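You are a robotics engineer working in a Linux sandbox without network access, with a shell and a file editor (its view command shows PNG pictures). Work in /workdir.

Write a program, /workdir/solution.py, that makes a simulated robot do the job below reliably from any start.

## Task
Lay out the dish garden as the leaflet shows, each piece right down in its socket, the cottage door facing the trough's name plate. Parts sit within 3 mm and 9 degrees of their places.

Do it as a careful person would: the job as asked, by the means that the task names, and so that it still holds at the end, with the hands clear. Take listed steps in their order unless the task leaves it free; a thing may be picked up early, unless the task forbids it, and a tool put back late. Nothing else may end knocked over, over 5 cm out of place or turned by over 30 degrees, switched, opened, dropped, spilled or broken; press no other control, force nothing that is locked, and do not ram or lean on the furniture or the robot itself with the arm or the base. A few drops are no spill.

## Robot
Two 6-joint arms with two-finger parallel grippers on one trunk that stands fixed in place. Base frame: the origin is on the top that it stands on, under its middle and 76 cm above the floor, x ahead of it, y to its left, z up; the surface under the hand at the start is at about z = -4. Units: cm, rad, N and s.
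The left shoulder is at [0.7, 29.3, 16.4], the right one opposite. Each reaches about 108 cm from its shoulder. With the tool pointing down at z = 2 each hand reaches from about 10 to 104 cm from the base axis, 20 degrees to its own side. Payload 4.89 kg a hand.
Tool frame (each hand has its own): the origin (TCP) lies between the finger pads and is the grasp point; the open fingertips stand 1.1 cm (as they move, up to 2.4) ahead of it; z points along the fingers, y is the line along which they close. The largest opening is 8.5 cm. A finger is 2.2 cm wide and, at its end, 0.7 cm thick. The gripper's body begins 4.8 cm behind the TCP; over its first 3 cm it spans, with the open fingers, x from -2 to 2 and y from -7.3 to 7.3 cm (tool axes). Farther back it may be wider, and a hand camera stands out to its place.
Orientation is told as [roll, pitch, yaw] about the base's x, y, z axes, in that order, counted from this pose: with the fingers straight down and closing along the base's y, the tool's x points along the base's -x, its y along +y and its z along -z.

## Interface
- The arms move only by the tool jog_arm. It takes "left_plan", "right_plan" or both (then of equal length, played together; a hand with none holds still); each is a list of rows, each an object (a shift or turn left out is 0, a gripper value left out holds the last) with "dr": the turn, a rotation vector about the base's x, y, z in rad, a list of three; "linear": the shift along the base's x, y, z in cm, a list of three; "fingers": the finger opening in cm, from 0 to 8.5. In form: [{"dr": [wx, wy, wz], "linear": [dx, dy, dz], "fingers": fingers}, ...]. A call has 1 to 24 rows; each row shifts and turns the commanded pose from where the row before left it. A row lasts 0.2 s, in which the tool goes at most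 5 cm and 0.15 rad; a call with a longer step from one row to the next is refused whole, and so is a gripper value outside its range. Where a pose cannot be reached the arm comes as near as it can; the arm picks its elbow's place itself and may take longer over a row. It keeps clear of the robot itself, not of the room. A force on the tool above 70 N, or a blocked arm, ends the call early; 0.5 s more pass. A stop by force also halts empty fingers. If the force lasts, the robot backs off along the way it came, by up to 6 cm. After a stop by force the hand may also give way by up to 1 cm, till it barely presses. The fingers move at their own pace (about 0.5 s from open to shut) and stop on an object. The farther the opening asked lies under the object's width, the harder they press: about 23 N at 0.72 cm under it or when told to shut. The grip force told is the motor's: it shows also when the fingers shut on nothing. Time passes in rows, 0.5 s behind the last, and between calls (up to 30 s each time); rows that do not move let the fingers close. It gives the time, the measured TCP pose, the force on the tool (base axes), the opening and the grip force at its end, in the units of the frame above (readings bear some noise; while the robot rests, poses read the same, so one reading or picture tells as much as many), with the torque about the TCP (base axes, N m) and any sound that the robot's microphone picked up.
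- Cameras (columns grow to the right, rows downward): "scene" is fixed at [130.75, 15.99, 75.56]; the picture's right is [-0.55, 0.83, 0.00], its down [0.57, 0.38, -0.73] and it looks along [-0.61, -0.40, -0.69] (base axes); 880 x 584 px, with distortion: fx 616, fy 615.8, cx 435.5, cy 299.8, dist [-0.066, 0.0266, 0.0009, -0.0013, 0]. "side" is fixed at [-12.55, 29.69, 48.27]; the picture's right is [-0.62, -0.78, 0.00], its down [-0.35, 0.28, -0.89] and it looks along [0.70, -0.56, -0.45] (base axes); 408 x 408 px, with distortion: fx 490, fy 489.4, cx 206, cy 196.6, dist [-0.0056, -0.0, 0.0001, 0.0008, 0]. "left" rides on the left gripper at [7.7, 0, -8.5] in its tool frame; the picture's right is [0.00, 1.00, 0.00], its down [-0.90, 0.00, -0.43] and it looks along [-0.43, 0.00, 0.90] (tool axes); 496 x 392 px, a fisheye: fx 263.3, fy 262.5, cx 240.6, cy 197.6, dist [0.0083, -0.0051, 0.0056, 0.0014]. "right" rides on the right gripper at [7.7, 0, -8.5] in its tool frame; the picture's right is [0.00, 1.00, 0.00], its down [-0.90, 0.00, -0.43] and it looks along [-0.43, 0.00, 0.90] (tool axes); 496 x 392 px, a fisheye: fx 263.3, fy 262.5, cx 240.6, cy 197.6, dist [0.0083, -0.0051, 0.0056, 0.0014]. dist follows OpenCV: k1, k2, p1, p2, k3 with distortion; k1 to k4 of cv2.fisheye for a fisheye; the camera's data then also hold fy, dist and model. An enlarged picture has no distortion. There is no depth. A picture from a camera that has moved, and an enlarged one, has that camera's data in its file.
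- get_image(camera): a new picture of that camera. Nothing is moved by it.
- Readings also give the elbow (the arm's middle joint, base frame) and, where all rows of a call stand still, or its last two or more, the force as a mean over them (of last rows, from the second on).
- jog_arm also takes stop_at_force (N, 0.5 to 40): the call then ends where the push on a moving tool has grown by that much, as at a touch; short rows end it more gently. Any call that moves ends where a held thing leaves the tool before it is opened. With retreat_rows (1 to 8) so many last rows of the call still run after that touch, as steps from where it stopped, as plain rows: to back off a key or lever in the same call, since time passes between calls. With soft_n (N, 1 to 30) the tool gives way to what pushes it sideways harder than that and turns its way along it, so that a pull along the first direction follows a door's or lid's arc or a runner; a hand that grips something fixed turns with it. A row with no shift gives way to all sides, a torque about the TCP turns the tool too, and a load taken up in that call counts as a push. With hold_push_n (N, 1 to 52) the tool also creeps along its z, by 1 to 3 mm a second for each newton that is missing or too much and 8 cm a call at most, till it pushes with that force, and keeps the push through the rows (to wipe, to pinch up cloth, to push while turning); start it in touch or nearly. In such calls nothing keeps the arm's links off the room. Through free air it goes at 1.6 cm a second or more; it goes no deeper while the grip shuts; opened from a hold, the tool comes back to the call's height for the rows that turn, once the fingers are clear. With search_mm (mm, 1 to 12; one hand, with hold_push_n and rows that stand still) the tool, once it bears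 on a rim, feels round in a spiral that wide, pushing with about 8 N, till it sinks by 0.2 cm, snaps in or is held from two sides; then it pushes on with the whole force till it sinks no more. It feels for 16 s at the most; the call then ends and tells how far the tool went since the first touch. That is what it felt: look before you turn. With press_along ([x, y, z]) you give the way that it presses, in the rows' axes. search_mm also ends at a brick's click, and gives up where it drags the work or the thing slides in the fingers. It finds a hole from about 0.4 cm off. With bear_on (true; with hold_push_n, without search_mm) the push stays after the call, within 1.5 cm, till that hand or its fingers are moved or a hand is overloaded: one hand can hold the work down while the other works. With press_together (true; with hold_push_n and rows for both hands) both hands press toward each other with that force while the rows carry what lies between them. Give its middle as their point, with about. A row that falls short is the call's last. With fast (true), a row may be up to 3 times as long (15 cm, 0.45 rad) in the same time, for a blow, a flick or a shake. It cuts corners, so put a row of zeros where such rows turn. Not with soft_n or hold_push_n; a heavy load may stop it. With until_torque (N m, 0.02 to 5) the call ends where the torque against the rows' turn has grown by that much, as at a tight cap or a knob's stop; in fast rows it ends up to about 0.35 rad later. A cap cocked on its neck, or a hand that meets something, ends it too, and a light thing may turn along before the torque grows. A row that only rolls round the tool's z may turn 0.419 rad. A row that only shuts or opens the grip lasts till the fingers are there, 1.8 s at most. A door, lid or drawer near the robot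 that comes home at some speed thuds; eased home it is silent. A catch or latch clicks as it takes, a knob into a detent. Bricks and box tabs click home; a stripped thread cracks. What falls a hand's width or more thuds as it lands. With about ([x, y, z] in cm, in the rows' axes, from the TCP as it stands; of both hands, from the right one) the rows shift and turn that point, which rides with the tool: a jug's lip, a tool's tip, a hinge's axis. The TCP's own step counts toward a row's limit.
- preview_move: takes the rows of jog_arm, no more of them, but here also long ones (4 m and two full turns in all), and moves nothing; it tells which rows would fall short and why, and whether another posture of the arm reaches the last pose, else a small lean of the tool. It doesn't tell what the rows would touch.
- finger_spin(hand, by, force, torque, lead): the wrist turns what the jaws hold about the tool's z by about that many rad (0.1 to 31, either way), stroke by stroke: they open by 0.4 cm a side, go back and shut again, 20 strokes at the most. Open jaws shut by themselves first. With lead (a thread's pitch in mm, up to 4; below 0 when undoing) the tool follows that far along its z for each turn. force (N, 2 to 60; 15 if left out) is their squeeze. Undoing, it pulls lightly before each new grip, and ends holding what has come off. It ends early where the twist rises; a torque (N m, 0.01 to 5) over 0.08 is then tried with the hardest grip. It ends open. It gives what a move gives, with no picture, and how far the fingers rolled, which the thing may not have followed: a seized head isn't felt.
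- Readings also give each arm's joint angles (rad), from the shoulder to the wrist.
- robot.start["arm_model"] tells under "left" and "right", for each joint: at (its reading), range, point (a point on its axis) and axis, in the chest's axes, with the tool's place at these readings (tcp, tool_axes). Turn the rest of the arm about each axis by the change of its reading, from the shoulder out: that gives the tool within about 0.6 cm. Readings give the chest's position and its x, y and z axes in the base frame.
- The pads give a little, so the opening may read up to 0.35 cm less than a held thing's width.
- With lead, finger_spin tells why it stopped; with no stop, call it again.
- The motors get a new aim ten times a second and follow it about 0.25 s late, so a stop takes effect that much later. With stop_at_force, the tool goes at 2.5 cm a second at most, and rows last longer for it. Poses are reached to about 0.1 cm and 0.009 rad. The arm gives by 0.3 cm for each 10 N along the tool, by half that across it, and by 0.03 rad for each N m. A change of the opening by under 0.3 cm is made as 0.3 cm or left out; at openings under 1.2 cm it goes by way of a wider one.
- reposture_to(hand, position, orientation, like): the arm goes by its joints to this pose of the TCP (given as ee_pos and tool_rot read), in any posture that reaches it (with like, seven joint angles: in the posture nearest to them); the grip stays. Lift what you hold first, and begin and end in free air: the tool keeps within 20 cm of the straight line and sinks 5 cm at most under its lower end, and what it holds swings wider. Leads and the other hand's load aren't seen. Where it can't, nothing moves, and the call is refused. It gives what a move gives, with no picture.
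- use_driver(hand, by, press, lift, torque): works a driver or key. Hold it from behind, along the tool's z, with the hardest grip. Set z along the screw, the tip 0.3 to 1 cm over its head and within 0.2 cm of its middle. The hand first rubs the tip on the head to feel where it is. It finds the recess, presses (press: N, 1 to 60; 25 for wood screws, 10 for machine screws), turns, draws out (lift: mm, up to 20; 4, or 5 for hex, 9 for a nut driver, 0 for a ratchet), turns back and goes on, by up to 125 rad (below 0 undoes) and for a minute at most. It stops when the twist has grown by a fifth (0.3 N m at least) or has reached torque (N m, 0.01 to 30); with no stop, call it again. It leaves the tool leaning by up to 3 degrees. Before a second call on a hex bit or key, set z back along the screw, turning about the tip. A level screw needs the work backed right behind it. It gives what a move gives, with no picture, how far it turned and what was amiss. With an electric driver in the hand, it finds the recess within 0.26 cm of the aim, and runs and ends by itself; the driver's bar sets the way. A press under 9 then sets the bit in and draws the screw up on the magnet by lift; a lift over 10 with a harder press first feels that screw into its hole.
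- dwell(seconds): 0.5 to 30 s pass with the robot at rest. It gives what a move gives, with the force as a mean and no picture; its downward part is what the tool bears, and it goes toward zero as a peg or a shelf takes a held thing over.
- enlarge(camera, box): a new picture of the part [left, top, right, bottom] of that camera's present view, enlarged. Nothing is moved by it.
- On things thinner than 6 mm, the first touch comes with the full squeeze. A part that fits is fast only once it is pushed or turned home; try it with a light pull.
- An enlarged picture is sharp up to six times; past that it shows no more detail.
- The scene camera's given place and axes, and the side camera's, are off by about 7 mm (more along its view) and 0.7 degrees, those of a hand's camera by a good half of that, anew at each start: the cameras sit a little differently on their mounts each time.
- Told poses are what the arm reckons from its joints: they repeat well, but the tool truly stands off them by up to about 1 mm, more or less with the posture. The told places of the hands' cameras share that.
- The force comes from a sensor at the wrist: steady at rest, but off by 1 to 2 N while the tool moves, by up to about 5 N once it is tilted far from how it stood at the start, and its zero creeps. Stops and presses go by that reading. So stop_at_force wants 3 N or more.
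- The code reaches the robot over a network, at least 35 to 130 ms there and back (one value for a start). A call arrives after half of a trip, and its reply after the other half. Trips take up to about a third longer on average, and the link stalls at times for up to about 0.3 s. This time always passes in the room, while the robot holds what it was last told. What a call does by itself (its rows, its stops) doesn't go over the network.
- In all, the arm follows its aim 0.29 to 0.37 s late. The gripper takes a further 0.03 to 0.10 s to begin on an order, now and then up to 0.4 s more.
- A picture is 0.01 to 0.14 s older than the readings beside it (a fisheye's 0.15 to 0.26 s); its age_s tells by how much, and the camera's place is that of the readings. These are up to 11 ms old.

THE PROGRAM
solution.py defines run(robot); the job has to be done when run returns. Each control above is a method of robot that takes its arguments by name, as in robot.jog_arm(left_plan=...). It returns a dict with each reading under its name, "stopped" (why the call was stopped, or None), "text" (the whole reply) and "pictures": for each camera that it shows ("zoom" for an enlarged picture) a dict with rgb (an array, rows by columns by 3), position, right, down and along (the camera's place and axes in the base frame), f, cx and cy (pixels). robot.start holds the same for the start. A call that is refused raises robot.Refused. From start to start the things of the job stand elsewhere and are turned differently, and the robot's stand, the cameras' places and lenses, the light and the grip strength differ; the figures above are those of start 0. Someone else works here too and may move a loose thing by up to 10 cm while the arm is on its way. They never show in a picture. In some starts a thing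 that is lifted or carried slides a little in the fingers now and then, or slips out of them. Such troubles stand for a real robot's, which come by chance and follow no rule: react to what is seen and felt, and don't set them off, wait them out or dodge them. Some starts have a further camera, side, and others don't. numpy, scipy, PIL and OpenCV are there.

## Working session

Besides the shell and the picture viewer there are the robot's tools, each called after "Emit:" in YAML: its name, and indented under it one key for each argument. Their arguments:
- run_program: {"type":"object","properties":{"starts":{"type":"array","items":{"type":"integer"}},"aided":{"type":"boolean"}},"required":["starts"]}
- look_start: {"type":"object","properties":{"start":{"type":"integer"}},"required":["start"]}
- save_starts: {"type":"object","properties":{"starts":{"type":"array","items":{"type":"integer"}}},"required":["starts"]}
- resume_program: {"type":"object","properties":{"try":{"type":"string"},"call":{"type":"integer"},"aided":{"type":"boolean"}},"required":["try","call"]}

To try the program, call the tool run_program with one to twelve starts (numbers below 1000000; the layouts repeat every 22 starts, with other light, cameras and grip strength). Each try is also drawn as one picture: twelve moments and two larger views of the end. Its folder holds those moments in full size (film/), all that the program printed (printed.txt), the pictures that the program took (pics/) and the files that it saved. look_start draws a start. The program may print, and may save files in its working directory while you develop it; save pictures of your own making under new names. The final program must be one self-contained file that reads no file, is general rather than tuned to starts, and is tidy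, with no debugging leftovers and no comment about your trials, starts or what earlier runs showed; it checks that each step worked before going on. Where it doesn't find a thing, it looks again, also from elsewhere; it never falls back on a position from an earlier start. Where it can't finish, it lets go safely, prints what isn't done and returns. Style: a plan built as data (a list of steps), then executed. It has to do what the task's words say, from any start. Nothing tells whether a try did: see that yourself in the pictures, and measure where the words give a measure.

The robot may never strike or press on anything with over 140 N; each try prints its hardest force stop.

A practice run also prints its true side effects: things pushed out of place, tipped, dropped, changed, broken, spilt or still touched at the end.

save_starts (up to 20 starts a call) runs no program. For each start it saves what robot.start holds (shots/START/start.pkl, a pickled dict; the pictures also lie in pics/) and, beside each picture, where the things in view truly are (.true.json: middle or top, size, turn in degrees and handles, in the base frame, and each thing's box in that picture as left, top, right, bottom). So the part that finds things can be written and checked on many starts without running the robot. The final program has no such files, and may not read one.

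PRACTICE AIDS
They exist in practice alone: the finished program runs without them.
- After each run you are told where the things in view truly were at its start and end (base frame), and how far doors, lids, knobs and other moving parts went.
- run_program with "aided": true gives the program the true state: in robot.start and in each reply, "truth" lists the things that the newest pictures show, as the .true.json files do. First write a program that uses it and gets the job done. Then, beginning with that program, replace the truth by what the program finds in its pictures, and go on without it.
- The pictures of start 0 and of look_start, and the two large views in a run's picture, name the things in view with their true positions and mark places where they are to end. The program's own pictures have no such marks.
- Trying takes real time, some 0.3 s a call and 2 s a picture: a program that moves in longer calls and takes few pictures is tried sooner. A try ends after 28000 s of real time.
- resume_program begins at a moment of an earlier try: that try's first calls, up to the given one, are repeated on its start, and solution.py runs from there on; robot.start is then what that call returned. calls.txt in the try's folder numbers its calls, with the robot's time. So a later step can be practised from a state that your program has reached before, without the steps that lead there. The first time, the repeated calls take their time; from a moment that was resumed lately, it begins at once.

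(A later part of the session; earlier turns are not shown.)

```bash
cd /workdir && cat src/d_paints.py src/e_shapes.py src/f_sight.py
```

```text
# ---------------------------------------------------------------- colours

SHADE_FLOOR = 4.0
BOARD_COLOUR = np.array([5.09, 0.20, -0.36])
NEUTRAL = np.array([0.02, -0.08])
# Log brightness, redness and blueness of each paint once the board has its own colour, then how
# far its strength and its hue stray. What "leaves" look like is left open.
PAINTS = {
    "wood": (4.7, 0.25, -0.41, 0.075, 0.04), "leaves": (4.0, 0.0, -0.5, 1.0, 1.0),
    "moss": (4.3, -0.19, -0.96, 0.25, 0.10), "ring": (5.3, 0.10, -0.28, 0.08, 0.05),
    "glaze": (4.5, -0.10, 0.05, 0.20, 0.15),
    "plaster": (5.1, 0.10, -0.20, 0.06, 0.03), "recess": (4.8, 0.11, -0.22, 0.05, 0.03),
    "white": (5.1, 0.11, -0.19, 0.07, 0.03), "stem": (4.8, 0.16, -0.24, 0.07, 0.025),
    "stone": (4.4, 0.09, -0.17, 0.065, 0.03), "slate": (4.2, 0.04, -0.17, 0.055, 0.03),
    "bore": (3.4, 0.07, -0.15, 0.08, 0.06), "blue": (4.25, -0.16, 0.29, 0.22, 0.12),
    "amber": (4.6, 0.26, -0.83, 0.16, 0.06), "panes": (4.3, 0.27, -0.85, 0.55, 0.08),
    "brick": (4.5, 0.79, -0.36, 0.11, 0.05), "flue": (3.65, 0.74, -0.28, 0.16, 0.06),
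    "clay": (4.65, 0.64, -0.54, 0.10, 0.05), "red": (4.15, 1.42, -0.33, 0.40, 0.15),
    "yellow": (4.45, 0.30, -1.95, 0.75, 0.10), "timber": (4.0, 0.48, -0.47, 0.11, 0.055),
    "water": (3.1, -0.28, 0.17, 0.25, 0.10), "deck": (4.6, 0.41, -0.52, 0.09, 0.035),
    "rail": (4.2, 0.96, -0.47, 0.22, 0.16), "soil": (3.55, 0.52, -0.55, 0.14, 0.07),
    "straw": (4.45, 0.48, -1.13, 0.18, 0.05), "lime": (3.95, -0.47, -1.23, 0.17, 0.10),
    "pink": (4.25, 0.84, 0.15, 0.13, 0.11), "teal": (4.2, -0.84, -0.11, 0.24, 0.08),
}
PAINT_NAMES = list(PAINTS)
PAINT_TABLE = np.array(list(PAINTS.values()), np.float32)
WOOD, LEAVES, NOTHING = 0, 1, -1
BRIGHTNESS_SPREAD = 0.5


def colours_of(rgb):
    """Log brightness, and how much more red and more blue there is than green."""
    red, green, blue = np.moveaxis(np.log(rgb + SHADE_FLOOR), -1, 0)
    return np.stack([(red + green + blue) / 3, red - green, blue - green], axis=-1)


def paint_density(colours, paints):
    """The density of these paints at these colours, and their highest density."""
    light, red, blue, strength, hue = np.moveaxis(PAINT_TABLE[paints], -1, 0)
    way = unit(np.stack([red, blue], axis=-1) - NEUTRAL).astype(np.float32)
    off_red, off_blue = colours[..., 1] - red, colours[..., 2] - blue
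    square = (((colours[..., 0] - light) / BRIGHTNESS_SPREAD) ** 2
              + ((off_red * way[..., 0] + off_blue * way[..., 1]) / strength) ** 2
              + ((off_blue * way[..., 0] - off_red * way[..., 1]) / hue) ** 2)
    return np.exp(-square / 2) / (strength * hue), 1 / (strength * hue)


def likeness(colours, paints):
    """From 0 to 1, how sure it is that these colours are these paints rather than wood or anything else."""
    density, peak = paint_density(colours, paints)
    rival = np.where(np.asarray(paints) == WOOD, 0, paint_density(colours, WOOD)[0])
    return density / (density + rival + 0.01 * peak)
# ---------------------------------------------------------------- shapes

Part = namedtuple("Part", "paint corners")


def lathe(paint, profile, at=(0, 0), sides=24):
    """A convex part turned about an upright axis; the profile lists (radius, z)."""
    angles = np.arange(sides) * 2 * np.pi / sides
    return Part(paint, np.array([[at[0] + r * np.cos(a), at[1] + r * np.sin(a), z] for r, z in profile for a in angles]))


def stack(paint, profile, at=(0, 0)):
    """A convex part through level rectangles; the profile lists (half length, half width, z)."""
    return Part(paint, np.array([[at[0] + i * x, at[1] + j * y, z] for x, y, z in profile for i in (-1, 1) for j in (-1, 1)]))


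def cuboid(paint, xs, ys, zs):
    return Part(paint, np.array([[x, y, z] for x in xs for y in ys for z in zs], float))


def arch(paint, half_span, ys, zs, rise, segments=6):
    """A bowed beam along x, as a row of convex parts; zs are its bottom and top at the ends."""
    xs = np.linspace(-half_span, half_span, segments + 1)
    return [Part(paint, np.array([[x, y, z + rise * (1 - (x / half_span) ** 2)] for x in ends for y in ys for z in zs]))
            for ends in zip(xs, xs[1:])]


class Shape:
    """A rigid thing made of painted convex parts."""

    def __init__(self, parts):
        self.parts = parts
        self.corners = np.vstack([part.corners for part in parts])
        planes, ends, faces, first = [], [], [], 0
        for part in parts:
            hull = ConvexHull(part.corners)
            planes.append(hull.equations[np.unique(hull.equations.round(4) + 0.0, axis=0, return_index=True)[1]])
            face, corner = np.nonzero(hull.neighbors > np.arange(len(hull.neighbors))[:, None])
            pair = np.stack([hull.equations[face], hull.equations[hull.neighbors[face, corner]]], axis=1)
            bent = np.sum(pair[:, 0, :3] * pair[:, 1, :3], axis=1) < 0.9999
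            ends.append(first + hull.simplices[face[:, None], (corner[:, None] + [1, 2]) % 3][bent])
            faces.append(pair[bent])
            first += len(part.corners)
        self.planes = np.vstack(planes).astype(np.float32)
        self.bounds = np.cumsum([0] + [len(group) for group in planes])
        self.ends, self.faces = np.vstack(ends), np.vstack(faces)
        self.sharp = np.sum(self.faces[:, 0, :3] * self.faces[:, 1, :3], axis=1) < np.cos(0.45)
        self.paints = np.array([PAINT_NAMES.index(part.paint) for part in parts] + [NOTHING])
        self.middle = (self.corners.min(0) + self.corners.max(0)) / 2
        self.radius = np.linalg.norm(self.corners - self.middle, axis=1).max()

    def cast(self, origin, rays, swell=0.0):
        """How far each ray goes till it meets the shape, and the part that it meets (-1 for none)."""
        slope = self.planes[:, :3] @ rays.T.astype(np.float32)
        slope[slope == 0] = 1e-9
        reach = (swell - self.planes[:, 3] - self.planes[:, :3] @ origin).astype(np.float32)[:, None] / slope
        enters, leaves = np.where(slope < 0, reach, 0), np.where(slope > 0, reach, np.inf)
        spans = list(zip(self.bounds, self.bounds[1:]))
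        enter = np.array([enters[a:b].max(0) for a, b in spans])
        enter[enter >= np.array([leaves[a:b].min(0) for a, b in spans])] = np.inf
        depth = enter.min(0)
        return depth, np.where(np.isfinite(depth), enter.argmin(0), -1)

    def normals(self, points, parts):
        """Outward normals at points on the surface of these parts."""
        heights = points @ self.planes[:, :3].T + self.planes[:, 3]
        index = np.arange(len(self.planes))
        own = (index >= self.bounds[parts, None]) & (index < self.bounds[parts + 1, None])
        return self.planes[np.where(own, heights, -np.inf).argmax(1), :3]

    def distance(self, points):
        """About the signed distance of points from the shape; never more than the true one."""
        heights = self.planes[:, :3] @ points.reshape(-1, 3).T.astype(np.float32) + self.planes[:, 3:]
        nearest = np.min([heights[a:b].max(0) for a, b in zip(self.bounds, self.bounds[1:])], axis=0)
        return nearest.reshape(points.shape[:-1])

    def outline(self, eye, spacing):
        """Points on the creases and contours that face the eye, and the directions of their edges."""
        facing = self.faces[..., :3] @ eye + self.faces[..., 3] > 0
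        ends = self.corners[self.ends[np.where(self.sharp, facing.any(1), facing[:, 0] != facing[:, 1])]]
        spans = ends[:, 1] - ends[:, 0]
        total = np.cumsum(np.linalg.norm(spans, axis=1))
        along = np.arange(spacing / 2, total[-1], spacing)
        which = np.searchsorted(total, along)
        return ends[which, 1] - (total[which] - along)[:, None] * unit(spans[which]), unit(spans[which])
# ---------------------------------------------------------------- pictures and fitting shapes to them

@dataclass
class Camera:
    """How a camera really sits on its mount, and its colour cast."""
    name: str
    mount: np.ndarray = field(default_factory=lambda: np.eye(4))
    cast: np.ndarray = field(default_factory=lambda: np.zeros(3, np.float32))


@dataclass
class View:
    """An undistorted picture, with the place of its camera, which may be off by about `slack`.

    Its blockers are the things that may hide others in it. A wary view doesn't trust what is seen
    against a blocker either, unless that is the tray.
    """
    camera: Camera
    rgb: np.ndarray
    told: np.ndarray
    focal: float
    centre: np.ndarray
    blockers: list
    slack: float
    wary: bool = False

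    @classmethod
    def of(cls, camera, picture, blockers=()):
        axes = Rotation.from_matrix(np.column_stack([picture[key] for key in ("right", "down", "along")]))
        return cls(camera, np.ascontiguousarray(picture["rgb"]), pose(picture["position"], axes.as_matrix()),
                   float(picture["f"]), np.array([picture["cx"], picture["cy"]], float) - 0.5, list(blockers),
                   0.06 if camera.name in SIDES else 0.2)

    @property
    def eye(self):
        return self.told @ self.camera.mount

    def behind(self, blockers):
        return replace(self, blockers=self.blockers + list(blockers))

    def project(self, points):
        """Pixels and depths of points."""
        local = carry(inv(self.eye), points)
        depth = np.maximum(local[..., 2], 1e-3)
        return local[..., :2] / depth[..., None] * self.focal + self.centre, depth

    def rays(self, pixels):
        flat = (np.asarray(pixels, float) - self.centre) / self.focal
        return unit(np.concatenate([flat, np.ones(flat.shape[:-1] + (1,))], axis=-1)) @ self.eye[:3, :3].T

    def holds(self, pixels, border=2):
        return np.all((pixels > border) & (pixels < np.array(self.rgb.shape[1::-1]) - 1 - border), axis=-1)

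    def sample(self, pixels, blur=0.0):
        """The picture at a grid of pixels, smoothed over about `blur` pixels."""
        size = 2 * int(blur / 2) + 1
        rgb = cv2.blur(self.rgb, (size, size)) if size > 1 else self.rgb
        pixels = pixels.astype(np.float32)
        return cv2.remap(rgb, pixels[..., 0], pixels[..., 1], cv2.INTER_LINEAR,
                         borderMode=cv2.BORDER_REPLICATE).astype(np.float32)

    def colours(self, rgb):
        return colours_of(rgb) - self.camera.cast

    def open_range(self, points):
        """How far the view reaches toward each point before a blocker ends it; 0 outside the picture."""
        flat, eye = points.reshape(-1, 3), self.eye[:3, 3]
        ranges, rays = np.where(self.holds(self.project(flat)[0]), np.inf, 0), unit(flat - eye)
        for shape, frame in self.blockers:
            middle = carry(frame, shape.middle) - eye
            close = np.flatnonzero((ranges > 0) & (middle @ middle - (rays @ middle) ** 2 < (shape.radius + 0.3) ** 2))
            for batch in np.array_split(close, -(-len(close) // 4000)) if len(close) else ():
                depth, _ = shape.cast(carry(inv(frame), eye), rays[batch] @ frame[:3, :3], swell=0.06)
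                if self.wary and shape is not TRAY_SHAPE:
                    depth[np.isfinite(depth)] = 0
                ranges[batch] = np.minimum(ranges[batch], depth)
        return ranges.reshape(points.shape[:-1])

    def shows(self, points):
        return self.open_range(points) > np.linalg.norm(points - self.eye[:3, 3], axis=-1) - 0.2

    def sharpness(self, point):
        """Pixels to a cm at a point."""
        return self.focal / self.project(point)[1]


Edges = namedtuple("Edges", "points pixels normals paints scale")
# An edge found in a picture is a plane through the camera, in which a point of the shape should lie.
Match = namedtuple("Match", "points normals heights weights")


def visible_edges(shape, frame, view, spacing):
    """Spots where the view should show an edge of the shape, with the paints on both sides."""
    eye = carry(inv(frame), view.eye[:3, 3])
    points, tangents = shape.outline(eye, spacing)
    ranges, rays = np.linalg.norm(points - eye, axis=1), unit(points - eye)
    across = np.cross(rays, tangents)
    keep = (np.linalg.norm(across, axis=1) > 0.25) & view.shows(carry(frame, points))
    keep[keep] = shape.cast(eye, rays[keep], swell=-0.02)[0] > ranges[keep] - 0.05
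    points, tangents, across = points[keep], tangents[keep], unit(across[keep])
    sides = []
    for sign in (-1, 1):
        rays = unit(points + sign * 0.04 * across - eye)
        reach, parts = shape.cast(eye, rays)
        reach = np.minimum(reach, 1e3)
        sides.append((shape.paints[parts], reach, shape.normals(eye + reach[:, None] * rays, parts)))
    (paint_a, reach_a, normal_a), (paint_b, reach_b, normal_b) = sides
    crease = (np.abs(reach_a - reach_b) > 0.5) | (np.sum(normal_a * normal_b, axis=1) < 0.85)
    real = ((paint_a != paint_b) | (paint_a != NOTHING) & crease) & (paint_a != LEAVES) & (paint_b != LEAVES)
    pixels, depths = view.project(carry(frame, points))
    normals = unit((view.project(carry(frame, points + 0.01 * tangents))[0] - pixels)[:, ::-1] * [1, -1])
    normals *= np.sign(np.sum(normals * (view.project(carry(frame, points + 0.01 * across))[0] - pixels), axis=1))[:, None]
    found = Edges(points, pixels, normals, np.column_stack([paint_a, paint_b]), view.focal / depths)
    return Edges(*(values[real] for values in found))


def fitting_paints(paints, before, after):
    """How well the colours on both sides of possible edges suit the paints expected there."""
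    fit = 1.0
    for own, other, colours in ((paints[:, :1], paints[:, 1:], before), (paints[:, 1:], paints[:, :1], after)):
        like = likeness(colours, np.where(own == NOTHING, other, own))
        fit = fit * np.where(own == NOTHING, 1 - 0.6 * like, 0.2 + 0.8 * like)
    return fit


def match_edges(view, edges, reach):
    """Looks across each expected edge, up to `reach` cm each way, for a step between the right paints."""
    count, side = 12, 3
    if not len(edges.points):
        return Match(edges.points, edges.points, np.zeros(0), np.zeros(0))
    step = np.maximum(reach * edges.scale / count, 0.8)
    offsets = np.arange(-count - side, count + side + 1) * step[:, None]
    lines = edges.pixels[:, None] + offsets[..., None] * edges.normals[:, None]
    along = np.maximum(0.035 * edges.scale, 1.0)[:, None] * edges.normals[:, ::-1] * [1, -1]
    rgb = sum(view.sample(lines + k * along[:, None]) for k in (-1, 0, 1)) / 3
    ahead, behind = rgb[:, side + 1:1 - side], rgb[:, side - 1:-1 - side]
    change = 2 * (ahead - behind) / (ahead + behind + 4 * SHADE_FLOOR)
    light = change.mean(-1, keepdims=True)
    strength = np.sqrt(light[..., 0] ** 2 + 3 * np.sum((change - light) ** 2, -1))
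    colours = view.colours(rgb)
    score = strength / (strength + 0.15) * fitting_paints(edges.paints, colours[:, :-2 * side], colours[:, 2 * side:])
    score *= np.exp(-0.5 * (offsets[:, side:-side] / (0.8 * reach * edges.scale[:, None] + 1)) ** 2)
    peak = (strength[:, 1:-1] >= strength[:, :-2]) & (strength[:, 1:-1] >= strength[:, 2:])
    best = 1 + np.argmax(score[:, 1:-1] * peak, axis=1)
    rows = np.arange(len(best))
    low, top, high = (strength[rows, best + k] for k in (-1, 0, 1))
    offset = (best - count + np.clip((high - low) / (2 * (2 * top - low - high) + 1e-6), -0.5, 0.5)) * step
    weights = np.clip(score[rows, best] * peak[rows, best - 1] / 0.3, 0, 1) * (top > 0.04)
    found = edges.pixels + offset[:, None] * edges.normals
    normals = unit(np.cross(view.rays(found - along), view.rays(found + along)))
    return Match(edges.points, normals, normals @ view.eye[:3, 3], weights)


def misses(match, frame, shift=0.0):
    """How far each spot lies from the edge matched to it."""
    return np.sum(match.normals * (carry(frame, match.points) + shift), axis=1) - match.heights


Fit = namedtuple("Fit", "frame shifts")
EDGE_SPACING, EDGE_NOISE = 0.2, 0.07


def refine(shape, frame, views, prior, reaches=(0.6, 0.35, 0.2, 0.12)):
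    """Moves a shape till its edges lie on those in the views, each of which may be off by its slack.

    `prior` gives, for a pose, a vector of how unlikely it is, in standard deviations.
    """
    shifts = np.zeros((len(views), 3))
    slacks = np.repeat([view.slack for view in views], 3)
    size = 6 + 3 * len(views)
    for reach in reaches:
        matches = [match_edges(view, visible_edges(shape, shifted(frame, shift), view, EDGE_SPACING), reach)
                   for view, shift in zip(views, shifts)]
        for _ in range(3):
            doubt = prior(frame)
            slopes = np.zeros((len(doubt), size))
            slopes[:, :6] = np.array([prior(nudged(frame, twist)) - doubt for twist in 1e-4 * np.eye(6)]).T / 1e-4
            normal = slopes.T @ slopes + np.diag(np.r_[np.full(6, 0.1), slacks ** -2.0])
            pull = slopes.T @ doubt + np.r_[np.zeros(6), shifts.ravel() / slacks ** 2]
            for index, match in enumerate(matches):
                miss = misses(match, frame, shifts[index])
                slopes = np.zeros((len(miss), size))
                slopes[:, :3] = slopes[:, 6 + 3 * index:9 + 3 * index] = match.normals
                slopes[:, 3:6] = np.cross(match.points @ frame[:3, :3].T, match.normals)
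                weighted = slopes.T * match.weights / (1 + (3 * miss / reach) ** 2) / (EDGE_NOISE + reach / 4) ** 2
                normal, pull = normal + weighted @ slopes, pull + weighted @ miss
            step = -np.linalg.solve(normal, pull)
            frame, shifts = nudged(frame, step[:6]), shifts + step[6:].reshape(-1, 3)
    return Fit(frame, shifts)


def near(frame, shift_spread, turn_spread, axes=np.eye(3), about=np.zeros(3)):
    """A prior: the pose is close to this one, with spreads along and round these axes at a point of its own."""
    def prior(other):
        shift = (carry(other, about) - carry(frame, about)) @ axes
        return np.r_[shift / shift_spread, turn_of(other[:3, :3] @ frame[:3, :3].T) @ axes / turn_spread]
    return prior


class Patch:
    """A small square of a view, taken across the line of sight to a spot."""

    def __init__(self, view, spot, half, cell):
        self.spot, self.cell, self.eye = spot, cell, view.eye[:3, 3]
        self.sight, self.range = unit(spot - self.eye), np.linalg.norm(spot - self.eye)
        right = unit(np.cross(view.eye[:3, 1], self.sight))
        self.axes = np.array([right, np.cross(self.sight, right)])
        points = self.grid(half)
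        self.colours = view.colours(view.sample(view.project(points)[0], cell * view.sharpness(spot)))
        self.open_range = view.open_range(points)
        self.shown = np.float32(self.open_range > self.range - 2.0)
        self.maps = {}

    def grid(self, half):
        steps = np.arange(-int(half / self.cell), int(half / self.cell) + 1) * self.cell
        return self.spot + np.stack(np.meshgrid(steps, steps), axis=-1) @ self.axes

    def cells(self, points):
        """Column and row offsets from the middle cell at which points are seen."""
        rays = points - self.eye
        return rays @ self.axes.T * (self.range / (rays @ self.sight))[..., None] / self.cell

    def like(self, paint):
        if paint not in self.maps:
            self.maps[paint] = np.float32(likeness(self.colours, paint))
        return self.maps[paint]

    def paints(self, shape, rotation):
        """The depths and paints that a shape would show with its middle at the spot."""
        rays = unit(self.grid(shape.radius + 0.5) - self.eye)
        depths, parts = shape.cast(shape.middle + (self.eye - self.spot) @ rotation, rays.reshape(-1, 3) @ rotation)
        return depths.reshape(rays.shape[:2]), shape.paints[parts].reshape(rays.shape[:2])

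    def sketch(self, shape, rotation):
        """Those depths, and for each paint its cells and the ones just outside the shape beside them."""
        depths, paints = self.paints(shape, rotation)
        kernel = np.ones((2 * int(0.45 / self.cell) + 1,) * 2, np.uint8)
        outside = (cv2.dilate(np.uint8(paints == LEAVES), kernel, iterations=2) == 0) & (paints == NOTHING)
        areas = {paint: paints == paint for paint in np.unique(paints[paints > LEAVES])}
        return depths, [(paint, own, (cv2.dilate(np.uint8(own), kernel) > 0) & outside) for paint, own in areas.items()]

    def scores(self, shape, rotation):
        """For each place of the shape's middle: how well its paints agree, and what share of it is in sight."""
        depths, areas = self.sketch(shape, rotation)
        inside = sum((own for _, own, _ in areas), np.zeros(depths.shape, np.float32))
        shown = cv2.matchTemplate(self.shown, inside, cv2.TM_CCORR)
        agreed = sum(cv2.matchTemplate(self.like(paint) * self.shown, np.float32(own) - around, cv2.TM_CCORR)
                     for paint, own, around in areas)
        return agreed / np.maximum(shown, 0.3 * inside.sum() + 1), shown / (inside.sum() + 1)


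def edges_borne_out(shape, frame, view):
    """From 0 to 1, for each spot on the shape's visible edges, how well the view shows an edge there."""
    edges = visible_edges(shape, frame, view, EDGE_SPACING)
    match = match_edges(view, edges, 0.15)
    return match.weights * np.exp(-0.5 * (misses(match, frame) / (0.06 + 0.8 / edges.scale)) ** 2)


def agreement(shape, frame, view):
    """From 0 to 1, how well a view bears out the paints and edges of a shape; and how much that view counts."""
    middle = carry(frame, shape.middle)
    patch = Patch(view, middle, shape.radius + 0.5, 0.12)
    depths, areas = patch.sketch(shape, frame[:3, :3])
    shown, behind = patch.open_range > depths - 0.2, patch.open_range > patch.range + 1.0
    seen = sum(np.sum(own & shown) for _, own, _ in areas)
    if seen < 20:
        return 0.0, 0.0
    paints = sum(patch.like(paint)[own & shown].sum() - 0.5 * patch.like(paint)[around & behind].sum()
                 for paint, own, around in areas) / seen
    close = edges_borne_out(shape, frame, view)
    share = seen / np.isfinite(depths).sum()
    return (max(paints, 0) + close.sum() / max(len(close), 1)) / 2, share * min(np.sqrt(view.sharpness(middle) / 40), 1)


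def quality(shape, fit, views):
    """The agreement of all views together; it sinks where they hardly show the shape."""
    agreed, counts = np.array([agreement(shape, shifted(fit.frame, shift), view)
                               for view, shift in zip(views, fit.shifts)]).T
    strain = max(np.linalg.norm(shift) / max(view.slack, 0.06) for view, shift in zip(views, fit.shifts))
    return agreed @ counts / max(counts.sum(), 0.3) - 0.02 * max(strain - 3, 0)


def level_fit(shape, frame, view, yaw_spread=0.002):
    """The pose of a shape that can only have slid a little, and the share of its edges that the view bears out."""
    prior = near(frame, np.array([0.4, 0.4, 0.04]), np.array([0.002, 0.002, yaw_spread]))
    best = frame, 0.0
    for start in 0.5 * np.array([0 * X, X, Y, -X, -Y]):
        fitted = refine(shape, shifted(frame, start), [replace(view, slack=0.01)], prior, (0.35, 0.2, 0.1)).frame
        close = edges_borne_out(shape, fitted, view)
        if (share := close.sum() / max(len(close), 25)) > best[1] + 0.02:
            best = fitted, share
        if share > 0.75:
            break
    return best


def registered(view, shape, frame):
    """The view moved sideways, so that it shows a shape where that is known to be."""
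    fitted, share = level_fit(shape, frame, replace(view, blockers=[b for b in view.blockers if b[0] is not shape]))
    note("reg", view.camera.name, share, (fitted - frame)[:3, 3]) if False else REG.append((round(share, 2), (fitted - frame)[:2, 3].round(2).tolist()))  #DBG
    return replace(view, told=shifted(view.told, (frame - fitted)[:3, 3]), slack=0.04) if share > 0.3 else view


REG = []  #DBG


def fit_about(shape, frame, views, axes, spreads, wide_spreads):
    """The pose and quality of a shape that should be within the spreads of this pose, along and round these axes.

    A pose within the wide spreads is taken only where it suits the views clearly better.
    """
    def fitted(start, spreads, reaches):
        prior = near(frame, np.array(spreads[:3]), np.array(spreads[3:]), axes, shape.middle)
        fit = refine(shape, start, views, prior, reaches)
        return fit.frame, quality(shape, fit, views), np.sum(prior(fit.frame) ** 2)

    close = fitted(frame, spreads, (0.4, 0.2, 0.12))
    middle = pose(carry(frame, shape.middle))
    twists = [np.zeros(6)] + [size * wide_spreads[k] * np.eye(6)[k] for k in range(6) if wide_spreads[k] > 0.12
                              for size in ((-1.5, 1.5) if close[1] > 0.6 else (-3, -1.5, 1.5, 3))]
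    starts = [nudged(middle, np.r_[axes @ twist[:3], axes @ twist[3:]]) @ inv(middle) @ frame for twist in twists]
    wide = max((fitted(start, wide_spreads, (0.5, 0.3, 0.2, 0.12)) for start in starts), key=lambda fit: fit[1] - 0.005 * fit[2])
    return (wide if wide[1] - 0.005 * wide[2] > close[1] + 0.04 else close)[:2]
```

```bash
cd /workdir && cat src/g_kit.py src/h_bench.py
```

```text
# ---------------------------------------------------------------- the kit

def peg(paint, radius, length, chamfer, at=(0, 0)):
    return lathe(paint, [(radius - chamfer, 0), (radius, 1.6 * chamfer), (radius, length)], at, 16)


def plug_parts(paint, crown):
    return [lathe("soil", [(0.96, 0), (1.2, 0.5)]), lathe(paint, [(1.2, 0.5), (1.2, 2.86)]),
            lathe("leaves", [(0.95, 2.86), *crown], sides=10)]


def toadstool_parts(paint):
    return [peg("stem", 0.35, 1.15, 0.1), lathe("stem", [(0.55, 1.15), (0.45, 2.6)], sides=16),
            lathe(paint, [(1.15, 2.6), (1.25, 3.1), (1.15, 3.5), (0.88, 3.87), (0.45, 4.12), (0.1, 4.19)])]


PARTS = {
    "echeveria": plug_parts("teal", [(1.3, 3.4), (1.2, 4.2), (0.4, 5.0)]),
    "nerve plant": plug_parts("pink", [(1.5, 3.3), (1.4, 4.3), (0.6, 4.8)]),
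    "fern": plug_parts("lime", [(1.3, 3.8), (1.2, 5.0), (0.6, 5.5)]),
    "cottage": [
        stack("stone", [(2.05, 1.55, 0), (2.3, 1.8, 0.3), (2.3, 1.8, 1.05)]),
        stack("plaster", [(2.3, 1.8, 1.05), (2.3, 1.8, 4.2)]), stack("recess", [(1.46, 0.96, 4.1), (1.46, 0.96, 4.205)]),
        cuboid("blue", (0.5, 1.6), (1.7, 1.82), (1.07, 3.23)), cuboid("amber", (-1.72, -0.31), (1.7, 1.82), (2.0, 3.23))],
    "cottage roof": [
        stack("brick", [(1.25, 0.75, 0), (1.4, 0.9, 0.2), (1.4, 0.9, 0.7)]),
        stack("brick", [(2.7, 2.2, 0.7), (2.7, 2.2, 1.5), (2.7, 0, 3.3)]),
        stack("flue", [(0.55, 0.55, 2.75), (0.55, 0.55, 2.856), (0.55, 0, 3.306)], (-1.2, 0))],
    "chimney": [
        stack("stone", [(0.38, 0.38, 0), (0.5, 0.5, 0.2), (0.5, 0.5, 2.0)]), stack("stone", [(0.7, 0.7, 2.0), (0.7, 0.7, 3.4)]),
        lathe("clay", [(0.4, 3.4), (0.4, 3.5)], sides=12)],
    "beehive": [
        peg("soil", 0.5, 1.17, 0.15), lathe("straw", [(1.3, 1.17), (1.25, 1.96), (1.09, 2.76), (0.81, 3.46), (0.37, 4.1)])],
    "bridge": [
        peg("soil", 0.3, 1.7, 0.09, (-2.4, 0)), peg("soil", 0.3, 1.7, 0.09, (2.4, 0)),
        *arch("deck", 3.1, (-0.97, 0.97), (1.4, 1.9), 0.8),
        *arch("rail", 3.1, (0.97, 1.21), (1.4, 3.0), 0.8), *arch("rail", 3.1, (-1.21, -0.97), (1.4, 3.0), 0.8)],
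    "well": [
        stack("stone", [(1.1, 1.1, 0), (1.3, 1.3, 0.25), (1.3, 1.3, 0.9)]), lathe("stone", [(1.29, 0.9), (1.29, 2.4)]),
        lathe("water", [(0.9, 2.3), (0.9, 2.405)], sides=16),
        *[stack("timber", [(0.19, 0.19, 2.4), (0.19, 0.19, 4.0)], (x, 0)) for x in (-1.03, 1.03)],
        stack("timber", [(1.5, 1.3, 4.0), (1.5, 1.3, 4.1), (1.5, 0, 5.3)])],
    "yellow toadstool": toadstool_parts("yellow"),
    "red toadstool": toadstool_parts("red"),
    "fence": [
        *[lathe("white", [(0.3, 0), (0.3, 4.0)], (x, 0), 16) for x in (-2, 2)],
        *[stack("white", [(0.25, 0.22, 1.52), (0.25, 0.22, 3.74)], (x, 0)) for x in (-1.2, -0.4, 0.4, 1.2)],
        *[stack("white", [(2, 0.12, z - 0.17), (2, 0.12, z + 0.17)]) for z in (2.0, 3.1)]],
    "lantern post": [
        peg("stone", 0.5, 1.2, 0.16), lathe("stone", [(1.2, 1.2), (1.2, 1.73), (0.6, 2.12)]),
        lathe("stone", [(0.6, 2.12), (0.6, 3.6)], sides=16), lathe("stone", [(0.35, 3.6), (0.35, 4.1), (0.24, 4.3)], sides=16)],
    "firebox": [
        lathe("stone", [(1.15, 0), (1.15, 1.8)]), lathe("panes", [(1.16, 0.46), (1.16, 1.4)]),
        lathe("stone", [(0.35, 1.8), (0.35, 2.2), (0.24, 2.4)], sides=16), lathe("bore", [(0.43, -0.005), (0.43, 0.1)], sides=16)],
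    "lantern roof": [
        lathe("slate", [(1.7, 0), (1.7, 0.8), (0.48, 1.62)]), lathe("slate", [(0.48, 1.62), (0.3, 2.2)], sides=16)],
}


# Two faces by which a piece can be pinched: the yaw of the closing line from the piece's y, the width
# between them, their half length and heights, and the opening that passes all that is above them.
Pinch = namedtuple("Pinch", "yaw width half zs span")
PLUG_PINCHES = [Pinch(0, 2.4, 0, (0.5, 2.86), 4.5)]
CAP_PINCHES = [Pinch(0, 2.5, 0, (2.8, 3.3), 3.5)]
PINCHES = {
    "echeveria": PLUG_PINCHES, "nerve plant": PLUG_PINCHES, "fern": PLUG_PINCHES,
    "cottage": [Pinch(yaw, 3.6, 2.3, (0.3, 4.2), 4.7) for yaw in (0, 180)]
    + [Pinch(yaw, 4.6, 1.8, (0.3, 4.2), 5.7) for yaw in (90, 270)],
    "cottage roof": [Pinch(yaw, 4.4, 2.7, (0.7, 1.5), 5.5) for yaw in (0, 180)]
    + [Pinch(yaw, 5.4, 1.3, (0.7, 2.3), 6.5) for yaw in (90, 270)],
    "chimney": [Pinch(0, 1.4, 0.7, (2.0, 3.4), 2.5)],
    "beehive": [Pinch(0, 2.6, 0, (1.17, 1.96), 3.6)],
    "bridge": [Pinch(0, 2.42, 1.5, (2.2, 3.6), 3.5), Pinch(90, 6.2, 1.1, (1.4, 3.0), 7.3)],
    "well": [Pinch(0, 2.6, 0, (0.9, 4.1), 3.7), Pinch(90, 3.0, 0.6, (4.0, 4.7), 4.1)],
    "yellow toadstool": CAP_PINCHES, "red toadstool": CAP_PINCHES,
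    "fence": [Pinch(0, 0.44, 1.4, (1.5, 3.7), 2.0), Pinch(90, 4.6, 0, (0, 4.0), 5.6), Pinch(90, 4.6, 0, (3.2, 3.6), 5.6)],
    "lantern post": [Pinch(0, 1.2, 0, (2.12, 3.6), 2.3), Pinch(0, 2.4, 0, (1.2, 1.73), 3.4)],
    "firebox": [Pinch(0, 2.3, 0, (0, 1.8), 3.3)],
    "lantern roof": [Pinch(0, 3.4, 0, (0, 0.8), 4.4)],
}
PAD_HALF, PAD_LENGTH = 1.1, 3.75
Holds = namedtuple("Holds", "pinch tools costs")


def holds_of(body, pinch, step=10):
    """Tool poses, in the piece's frame, in which the pads take that pinch, each with a cost for being infirm."""
    tip, middle = fingertip(pinch.width), np.array([0, 0, np.mean(pinch.zs)])
    axes = spin(np.outer(np.arange(180, -180, -step) * DEG, Y)) @ TOOL_DOWN
    on_pad = np.array([[x, 0, tip - bite] for x in (-0.6, 0, 0.6) for bite in (-0.4, 0, 0.25, 0.55, 0.9, 1.4)]
                      + [[x, 0, tip - 0.2] for x in (-0.9, 0.9)])
    tools = (pose(middle, axes)[:, None] @ pose(-on_pad)).reshape(-1, 4, 4)
    face = np.array([[x, 0, z] for x in np.linspace(-pinch.half, pinch.half, 15) for z in np.linspace(*pinch.zs, 15)])
    x, _, z = np.moveaxis(carry(inv(tools), face), -1, 0)
    inside = np.clip(np.minimum(PAD_HALF - np.abs(x), PAD_LENGTH / 2 - np.abs(z - tip + PAD_LENGTH / 2)), 0, 0.6)
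    cover, deepest = inside.sum(1) + 1e-9, inside.max(1)
    costs = (1 - cover / cover.max() + 0.4 * np.abs(inside @ face[:, 0]) / cover
             + np.interp(deepest, (0.2, 0.3, 0.6), (2.2, 0.6, 0)))
    tools = pose(rotation=spin(pinch.yaw * DEG * Z)) @ tools
    balls = np.vstack([hand_balls(pinch.width + 0.15)] + [
        chain([x, y, tip + 0.2, 0], [x, y, tip - PAD_LENGTH, 0], 9)
        for x in np.linspace(-1.3, 1.3, 7) for y in np.array([-1, 1]) * (pinch.width / 2 + 0.09)])
    tools, costs = tools[deepest > 0.19], costs[deepest > 0.19]
    free = np.array([np.all(body.distance(carry(tool, balls[:, :3])) > balls[:, 3]) for tool in tools])
    return Holds(pinch, tools[free], costs[free])


def bulk_of(corners):
    """An upright drum or block round these corners, whichever is smaller."""
    low, high = corners.min(0), corners.max(0)
    middle = (low + high)[:2] / 2
    radius = np.linalg.norm(corners[:, :2] - middle, axis=1).max()
    if np.pi * radius ** 2 < np.prod((high - low)[:2]):
        return drum(radius, (low[2], high[2]), middle)
    return block(*zip(low, high))


class Kind:
    """A sort of piece: its shape, how often it repeats round its upright axis (0: round), and its telltale paint."""

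    def __init__(self, name, repeats, mark):
        self.name, self.repeats, self.mark = name, repeats, PAINT_NAMES.index(mark)
        parts = PARTS[name]
        self.shape = Shape(parts)
        self.body = Shape([part for part in parts if part.paint != "leaves"])
        self.bulk = [bulk_of(part.corners) for part in parts] if len(parts) < 7 else [bulk_of(self.shape.corners)]
        self.same = pose(rotation=spin(np.outer(np.linspace(0, 2 * np.pi, repeats or 24, endpoint=False), Z)))

    @cached_property
    def holds(self):
        return [holds_of(self.body, pinch) for pinch in PINCHES[self.name]]

    @cached_property
    def rests(self):
        """The directions, in its own frame, that can point up while the piece rests on level ground."""
        ups = []
        for shape in (self.body, self.shape):
            planes = ConvexHull(shape.corners).equations
            feet = self.body.middle - (planes[:, :3] @ self.body.middle + planes[:, 3])[:, None] * planes[:, :3]
            ups.append(-planes[(feet @ planes[:, :3].T + planes[:, 3]).max(1) < 0.05, :3])
        return np.vstack(ups)

    def yaws(self, step):
        return np.arange(0, 360 / self.repeats, step) * DEG if self.repeats else np.zeros(1)

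    def upright(self):
        return spin(np.outer(self.yaws(15), Z))

    def look_alikes(self):
        """Turns about its middle after which the piece may look much the same."""
        turns = [np.pi * X] + [np.pi / 2 * Z, np.pi * Y] * (self.repeats in (1, 2))
        return [pose(self.shape.middle, spin(turn)) @ pose(-self.shape.middle) for turn in turns]

    def tumbled(self):
        """Rotations that cover all the ways in which the piece can lie."""
        leans = [spin(heading * Z) @ spin(tilt * DEG * Y) for tilt in (25, 50, 70, 90, 110, 135, 160, 180)
                 for heading in np.linspace(0, 2 * np.pi, int(1.5 + 15 * np.sin(tilt * DEG)), endpoint=False)]
        return (np.array(leans)[:, None] @ spin(np.outer(self.yaws(30), Z))).reshape(-1, 3, 3)


class Lump:
    """Stands in for a piece that is to be pinched just anyhow, between level jaws."""

    def __init__(self, width, height, span, step):
        self.shape = self.body = Shape([lathe("wood", [(width / 2, 0), (width / 2, height)])])
        self.same = pose(rotation=spin(np.outer(np.arange(0, 360, 15) * DEG, Z)))
        self.holds = [holds_of(self.body, Pinch(0, width, 0, (0.35 * height, 0.55 * height), span), step)]


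KINDS = {kind.name: kind for kind in (
    Kind("echeveria", 0, "teal"), Kind("nerve plant", 0, "pink"), Kind("fern", 0, "lime"),
    Kind("cottage", 1, "plaster"), Kind("cottage roof", 1, "brick"), Kind("chimney", 4, "stone"),
    Kind("beehive", 0, "straw"), Kind("bridge", 2, "rail"), Kind("well", 2, "stone"),
    Kind("yellow toadstool", 0, "yellow"), Kind("red toadstool", 0, "red"), Kind("fence", 2, "white"),
    Kind("lantern post", 0, "stone"), Kind("firebox", 0, "stone"), Kind("lantern roof", 0, "slate"),
)}
# ---------------------------------------------------------------- the trough, its board, and what hides them

ROUND_SOCKETS = [(-10.8, -5.6, 1.2), (-6.0, -5.5, 1.2), (2.0, -5.5, 1.2), (-10.6, 0.0, 0.5), (-5.2, 1.2, 0.3),
                 (-0.4, 1.2, 0.3), (11.0, 1.4, 0.35), (-10.1, 5.8, 0.5), (-5.6, 6.2, 0.35),
                 (1.8, 6.6, 0.3), (5.8, 6.6, 0.3), (8.0, 6.6, 0.3), (12.0, 6.6, 0.3)]
SQUARE_SOCKETS = [(8.7, -4.5, 2.31, 1.81), (4.7, 1.7, 1.31, 1.31)]
RING_Z, RING_WIDTH = 0.665, 0.383
# The blocks on the board that the kit came in: middle, half sizes and top.
HOLDERS = [(-47.25, -12.5, 1.15, 1.15, -1.8), (-39.25, -12.5, 2.0, 2.0, -2.0), (-47.25, 1.9, 3.25, 0.86, -1.8),
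           (-39.25, 1.9, 2.86, 0.86, -1.8), (-39.25, -5.2, 2.86, 0.86, -1.8), (-39.25, 9.0, 1.85, 1.85, -2.0),
           (-31.25, 9.0, 0.97, 0.97, -1.8), (-31.25, 1.9, 1.15, 1.15, -1.8), (-31.25, -5.2, 0.97, 0.97, -1.8),
           (20.8, 9.0, 1.15, 1.15, -1.8), (20.8, -5.2, 1.85, 1.85, -2.0), (20.8, -12.5, 1.85, 1.85, -2.0)]
TABLE = block(TABLE_X, TABLE_Y, (-80, TABLE_Z))
BELOW_SOCKETS = block(TROUGH_X, TROUGH_Y, (-9, -0.4))
TRAY = [block(BOARD_X, BOARD_Y, (-9, BOARD_Z)), block(TROUGH_X, TROUGH_Y, (-9, MOSS_Z)),
        *[block((x - 0.35, x + 0.35), TROUGH_Y, (-9, TROUGH_TOP)) for x in (-13.55, 13.55)],
        *[block(TROUGH_X, (y - 0.35, y + 0.35), (-9, TROUGH_TOP)) for y in (-9.05, 9.05)],
        *[block((x - a, x + a), (y - b, y + b), (-9, top)) for x, y, a, b, top in HOLDERS]]


def ring_parts():
    parts = []
    for paint, grown, zs in (("ring", RING_WIDTH, (RING_Z - 0.004, RING_Z)), ("moss", 0, (RING_Z - 0.002, RING_Z + 0.002))):
        parts += [lathe(paint, [(r + grown, z) for z in zs], (x, y), 16 if r < 1 else 24) for x, y, r in ROUND_SOCKETS]
        parts += [stack(paint, [(a + grown, b + grown, z) for z in zs], (x, y)) for x, y, a, b in SQUARE_SOCKETS]
    return parts


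def shape_of(solids):
    signs = np.array([[i, j, k] for i in (-1, 1) for j in (-1, 1) for k in (-1, 1)])
    return Shape([Part("wood", carry(solid.frame, signs * solid.half)) for solid in solids])


def hull_of(balls):
    ways = unit([[i, j, k] for i in (-1, 0, 1) for j in (-1, 0, 1) for k in (-1, 0, 1) if (i + j + k) % 2])
    return Part("wood", (balls[:, None, :3] + 1.15 * balls[:, None, 3:] * ways).reshape(-1, 3))


RINGS = Shape(ring_parts())
TRAY_SHAPE = shape_of(TRAY)
SCREENS = shape_of([FURNITURE[name] for name in ("leaflet", "leaflet stand", "counter")])
LINK_SHAPES = [Shape([hull_of(balls[k:k + 4]) for k in range(0, len(balls) - 1, 3)]) for balls in LINK_BALLS]


@lru_cache(maxsize=None)
def finger_shape(opening):
    face, tip = opening / 2, fingertip(opening)
    finger = [cuboid("wood", (-1.15, 1.15), (face, face + 0.8), (tip - 3.8, tip)),
              stack("wood", [(0.8, 0.35, tip - 0.4), (0.9, 0.75, tip - 1.6), (0.9, 0.75, tip - 4)], (0, face + 0.8)),
              hull_of(finger_balls(opening)[38:54])]
    return Shape(finger + [Part("wood", part.corners * [1, -1, 1]) for part in finger])


def arm_blockers(side, q, tool, opening, own_camera):
    """The shapes of an arm; for the camera that rides on it, only its fingers matter."""
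    fingers = [(finger_shape(round(opening, 1)), tool)]
    if own_camera:
        return fingers
    links = [(shape, MIRROR[side] @ frame[0]) for shape, frame in zip(LINK_SHAPES, link_frames(q))]
    return fingers + links + [(HAND_SHAPE, tool)]


HAND_SHAPE = Shape([hull_of(BODY_BALLS)])


def within(points, xs, ys, border=0.0):
    return ((np.abs(points[..., 0] - np.mean(xs)) < np.ptp(xs) / 2 + border)
            & (np.abs(points[..., 1] - np.mean(ys)) < np.ptp(ys) / 2 + border))


def impassable(space):
    """The solids that no piece can be inside of."""
    return space.furniture() + placed([TABLE], space.room) + placed([TRAY[0], BELOW_SOCKETS], space.trough)


def ground_under(trough, points):
    """The height of the table, the board or the moss under points."""
    local = carry(inv(trough), points)
    return np.select([within(local, TROUGH_X, TROUGH_Y), within(local, BOARD_X, BOARD_Y)], [MOSS_Z, BOARD_Z], TABLE_Z)


def level_grid(xs, ys, z, cell):
    x, y = np.meshgrid(np.arange(xs[0], xs[1] + 1e-6, cell), np.arange(ys[0], ys[1] + 1e-6, cell))
    return np.stack([x, y, np.full(x.shape, z)], axis=-1)


def moss_pattern(points):
    """Where, among level points of the trough's frame, moss is to be seen."""
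    sockets = [drum(r, (-9, 9), (x, y)) for x, y, r in ROUND_SOCKETS]
    sockets += [block((x - a, x + a), (y - b, y + b), (-9, 9)) for x, y, a, b in SQUARE_SOCKETS]
    rings = np.abs(distance_to(sockets, points, 1.0) - RING_WIDTH / 2) < 0.3
    stream = np.abs(points[..., 0] + 2.8) < 0.8
    return np.float32(within(points, (-13.2, 13.2), (-8.7, 8.7)) & ~rings & ~stream)


def spot_trough(view, middle, span, yaws, cell):
    """The trough's pose that suits a view best within `span` of `middle`, and how well it does."""
    half = 18.0
    points = level_grid(*((at - span - half, at + span + half) for at in middle[:2]), RING_Z, cell)
    pixels = view.project(points)[0]
    moss = likeness(view.colours(view.sample(pixels, cell * view.sharpness(middle))), PAINT_NAMES.index("moss"))
    moss = np.float32(moss * view.holds(pixels))
    square = level_grid((-half, half), (-half, half), 0, cell)
    best = (-1.0, None)
    for yaw in yaws:
        pattern = moss_pattern(square @ spin(yaw * Z))
        scores = cv2.matchTemplate(moss, pattern, cv2.TM_CCOEFF) / (pattern.var() * pattern.size)
        _, score, _, (column, row) = cv2.minMaxLoc(scores)
        if score > best[0]:
            best = (score, pose([*(points[row, column, :2] + half), 0], spin(yaw * Z)))
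    return best


def yaw_of(frame):
    return np.arctan2(frame[1, 0], frame[0, 0])


def find_trough(view):
    """The trough's pose in a wide view of the table, or None."""
    _, rough = spot_trough(view, np.array([60.0, 0, 0]), 55, np.arange(0, 180, 5) * DEG, 0.5)
    yaws = yaw_of(rough) + (np.arange(-4, 5) + [[0], [180]]).ravel() * DEG
    score, frame = spot_trough(view, rough[:3, 3], 3, yaws, 0.2)
    return frame if score > 0.4 else None


def track_trough(trough, view):
    """The trough's pose in a view of the place where it was, or None."""
    frame, share = level_fit(RINGS, trough, view, 0.02)
    REG.append(("track", round(share, 2)))  #DBG
    if share < 0.45:
        rough = spot_trough(view, trough[:3, 3], 12, yaw_of(trough) + np.arange(-30, 31, 1.5) * DEG, 0.25)[1]
        frame, share = level_fit(RINGS, rough, view, 0.02)
    return frame if share > 0.45 else None


def calibrate(trough, views):
    """Sets the mounts and colour casts of the views' cameras by the rings on the moss; gives the trough's pose."""
    cameras = list({view.camera.name: view.camera for view in views}.values())
    owners = [[camera.name for camera in cameras].index(view.camera.name) for view in views]
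    spreads = np.r_[3.0, 3.0, 0.02, np.concatenate([MOUNT_SPREADS[camera.name == "scene"] for camera in cameras]),
                    np.full(3 * len(views), 0.04)]
    seen = []
    for view in views:
        rough = spot_trough(view, trough[:3, 3], 3.5, yaw_of(trough) + np.arange(-1, 2) * DEG, 0.15)[1]
        fit = refine(RINGS, rough, [view], near(rough, 0.7, 0.02), (0.4, 0.2))
        match = match_edges(view, visible_edges(RINGS, fit.frame, view, 0.4), 0.1)
        trust = np.abs(misses(match, fit.frame, fit.shifts[0])) < 0.1
        seen.append((match._replace(weights=match.weights * trust), view.eye))

    def unpack(values):
        mounts = values[3:3 + 6 * len(cameras)].reshape(-1, 6)
        return (nudged(trough, np.r_[values[:2], 0, 0, 0, values[2]]), pose(mounts[:, :3], spin(mounts[:, 3:])),
                values[3 + mounts.size:].reshape(-1, 3))

    def residuals(scaled):
        frame, mounts, shifts = unpack(scaled * spreads)
        return np.concatenate([scaled] + [
            misses(match, eye @ inv(view.told @ mounts[owner]) @ shifted(frame, shift)) * match.weights / EDGE_NOISE
            for view, owner, shift, (match, eye) in zip(views, owners, shifts, seen)])

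    trough, mounts, _ = unpack(least_squares(residuals, np.zeros(len(spreads)), max_nfev=8).x * spreads)
    board = carry(trough, np.vstack([level_grid((-25, 24), (11, 15), BOARD_Z, 0.5).reshape(-1, 3),
                                     level_grid((-22, -16), (-14, 11), BOARD_Z, 0.5).reshape(-1, 3)]))
    for camera, mount in zip(cameras, mounts):
        camera.mount = mount
        samples = np.vstack([view.sample(view.project(board)[0][None])[0][view.shows(board)]
                             for view in views if view.camera is camera])
        if len(samples) > 50:
            camera.cast = np.float32(np.median(colours_of(samples), axis=0) - BOARD_COLOUR)
    return trough


MOUNT_SPREADS = {False: [0.3, 0.3, 0.6, 0.006, 0.006, 0.006], True: [0.6, 0.6, 1.0, 0.012, 0.012, 0.012]}
```

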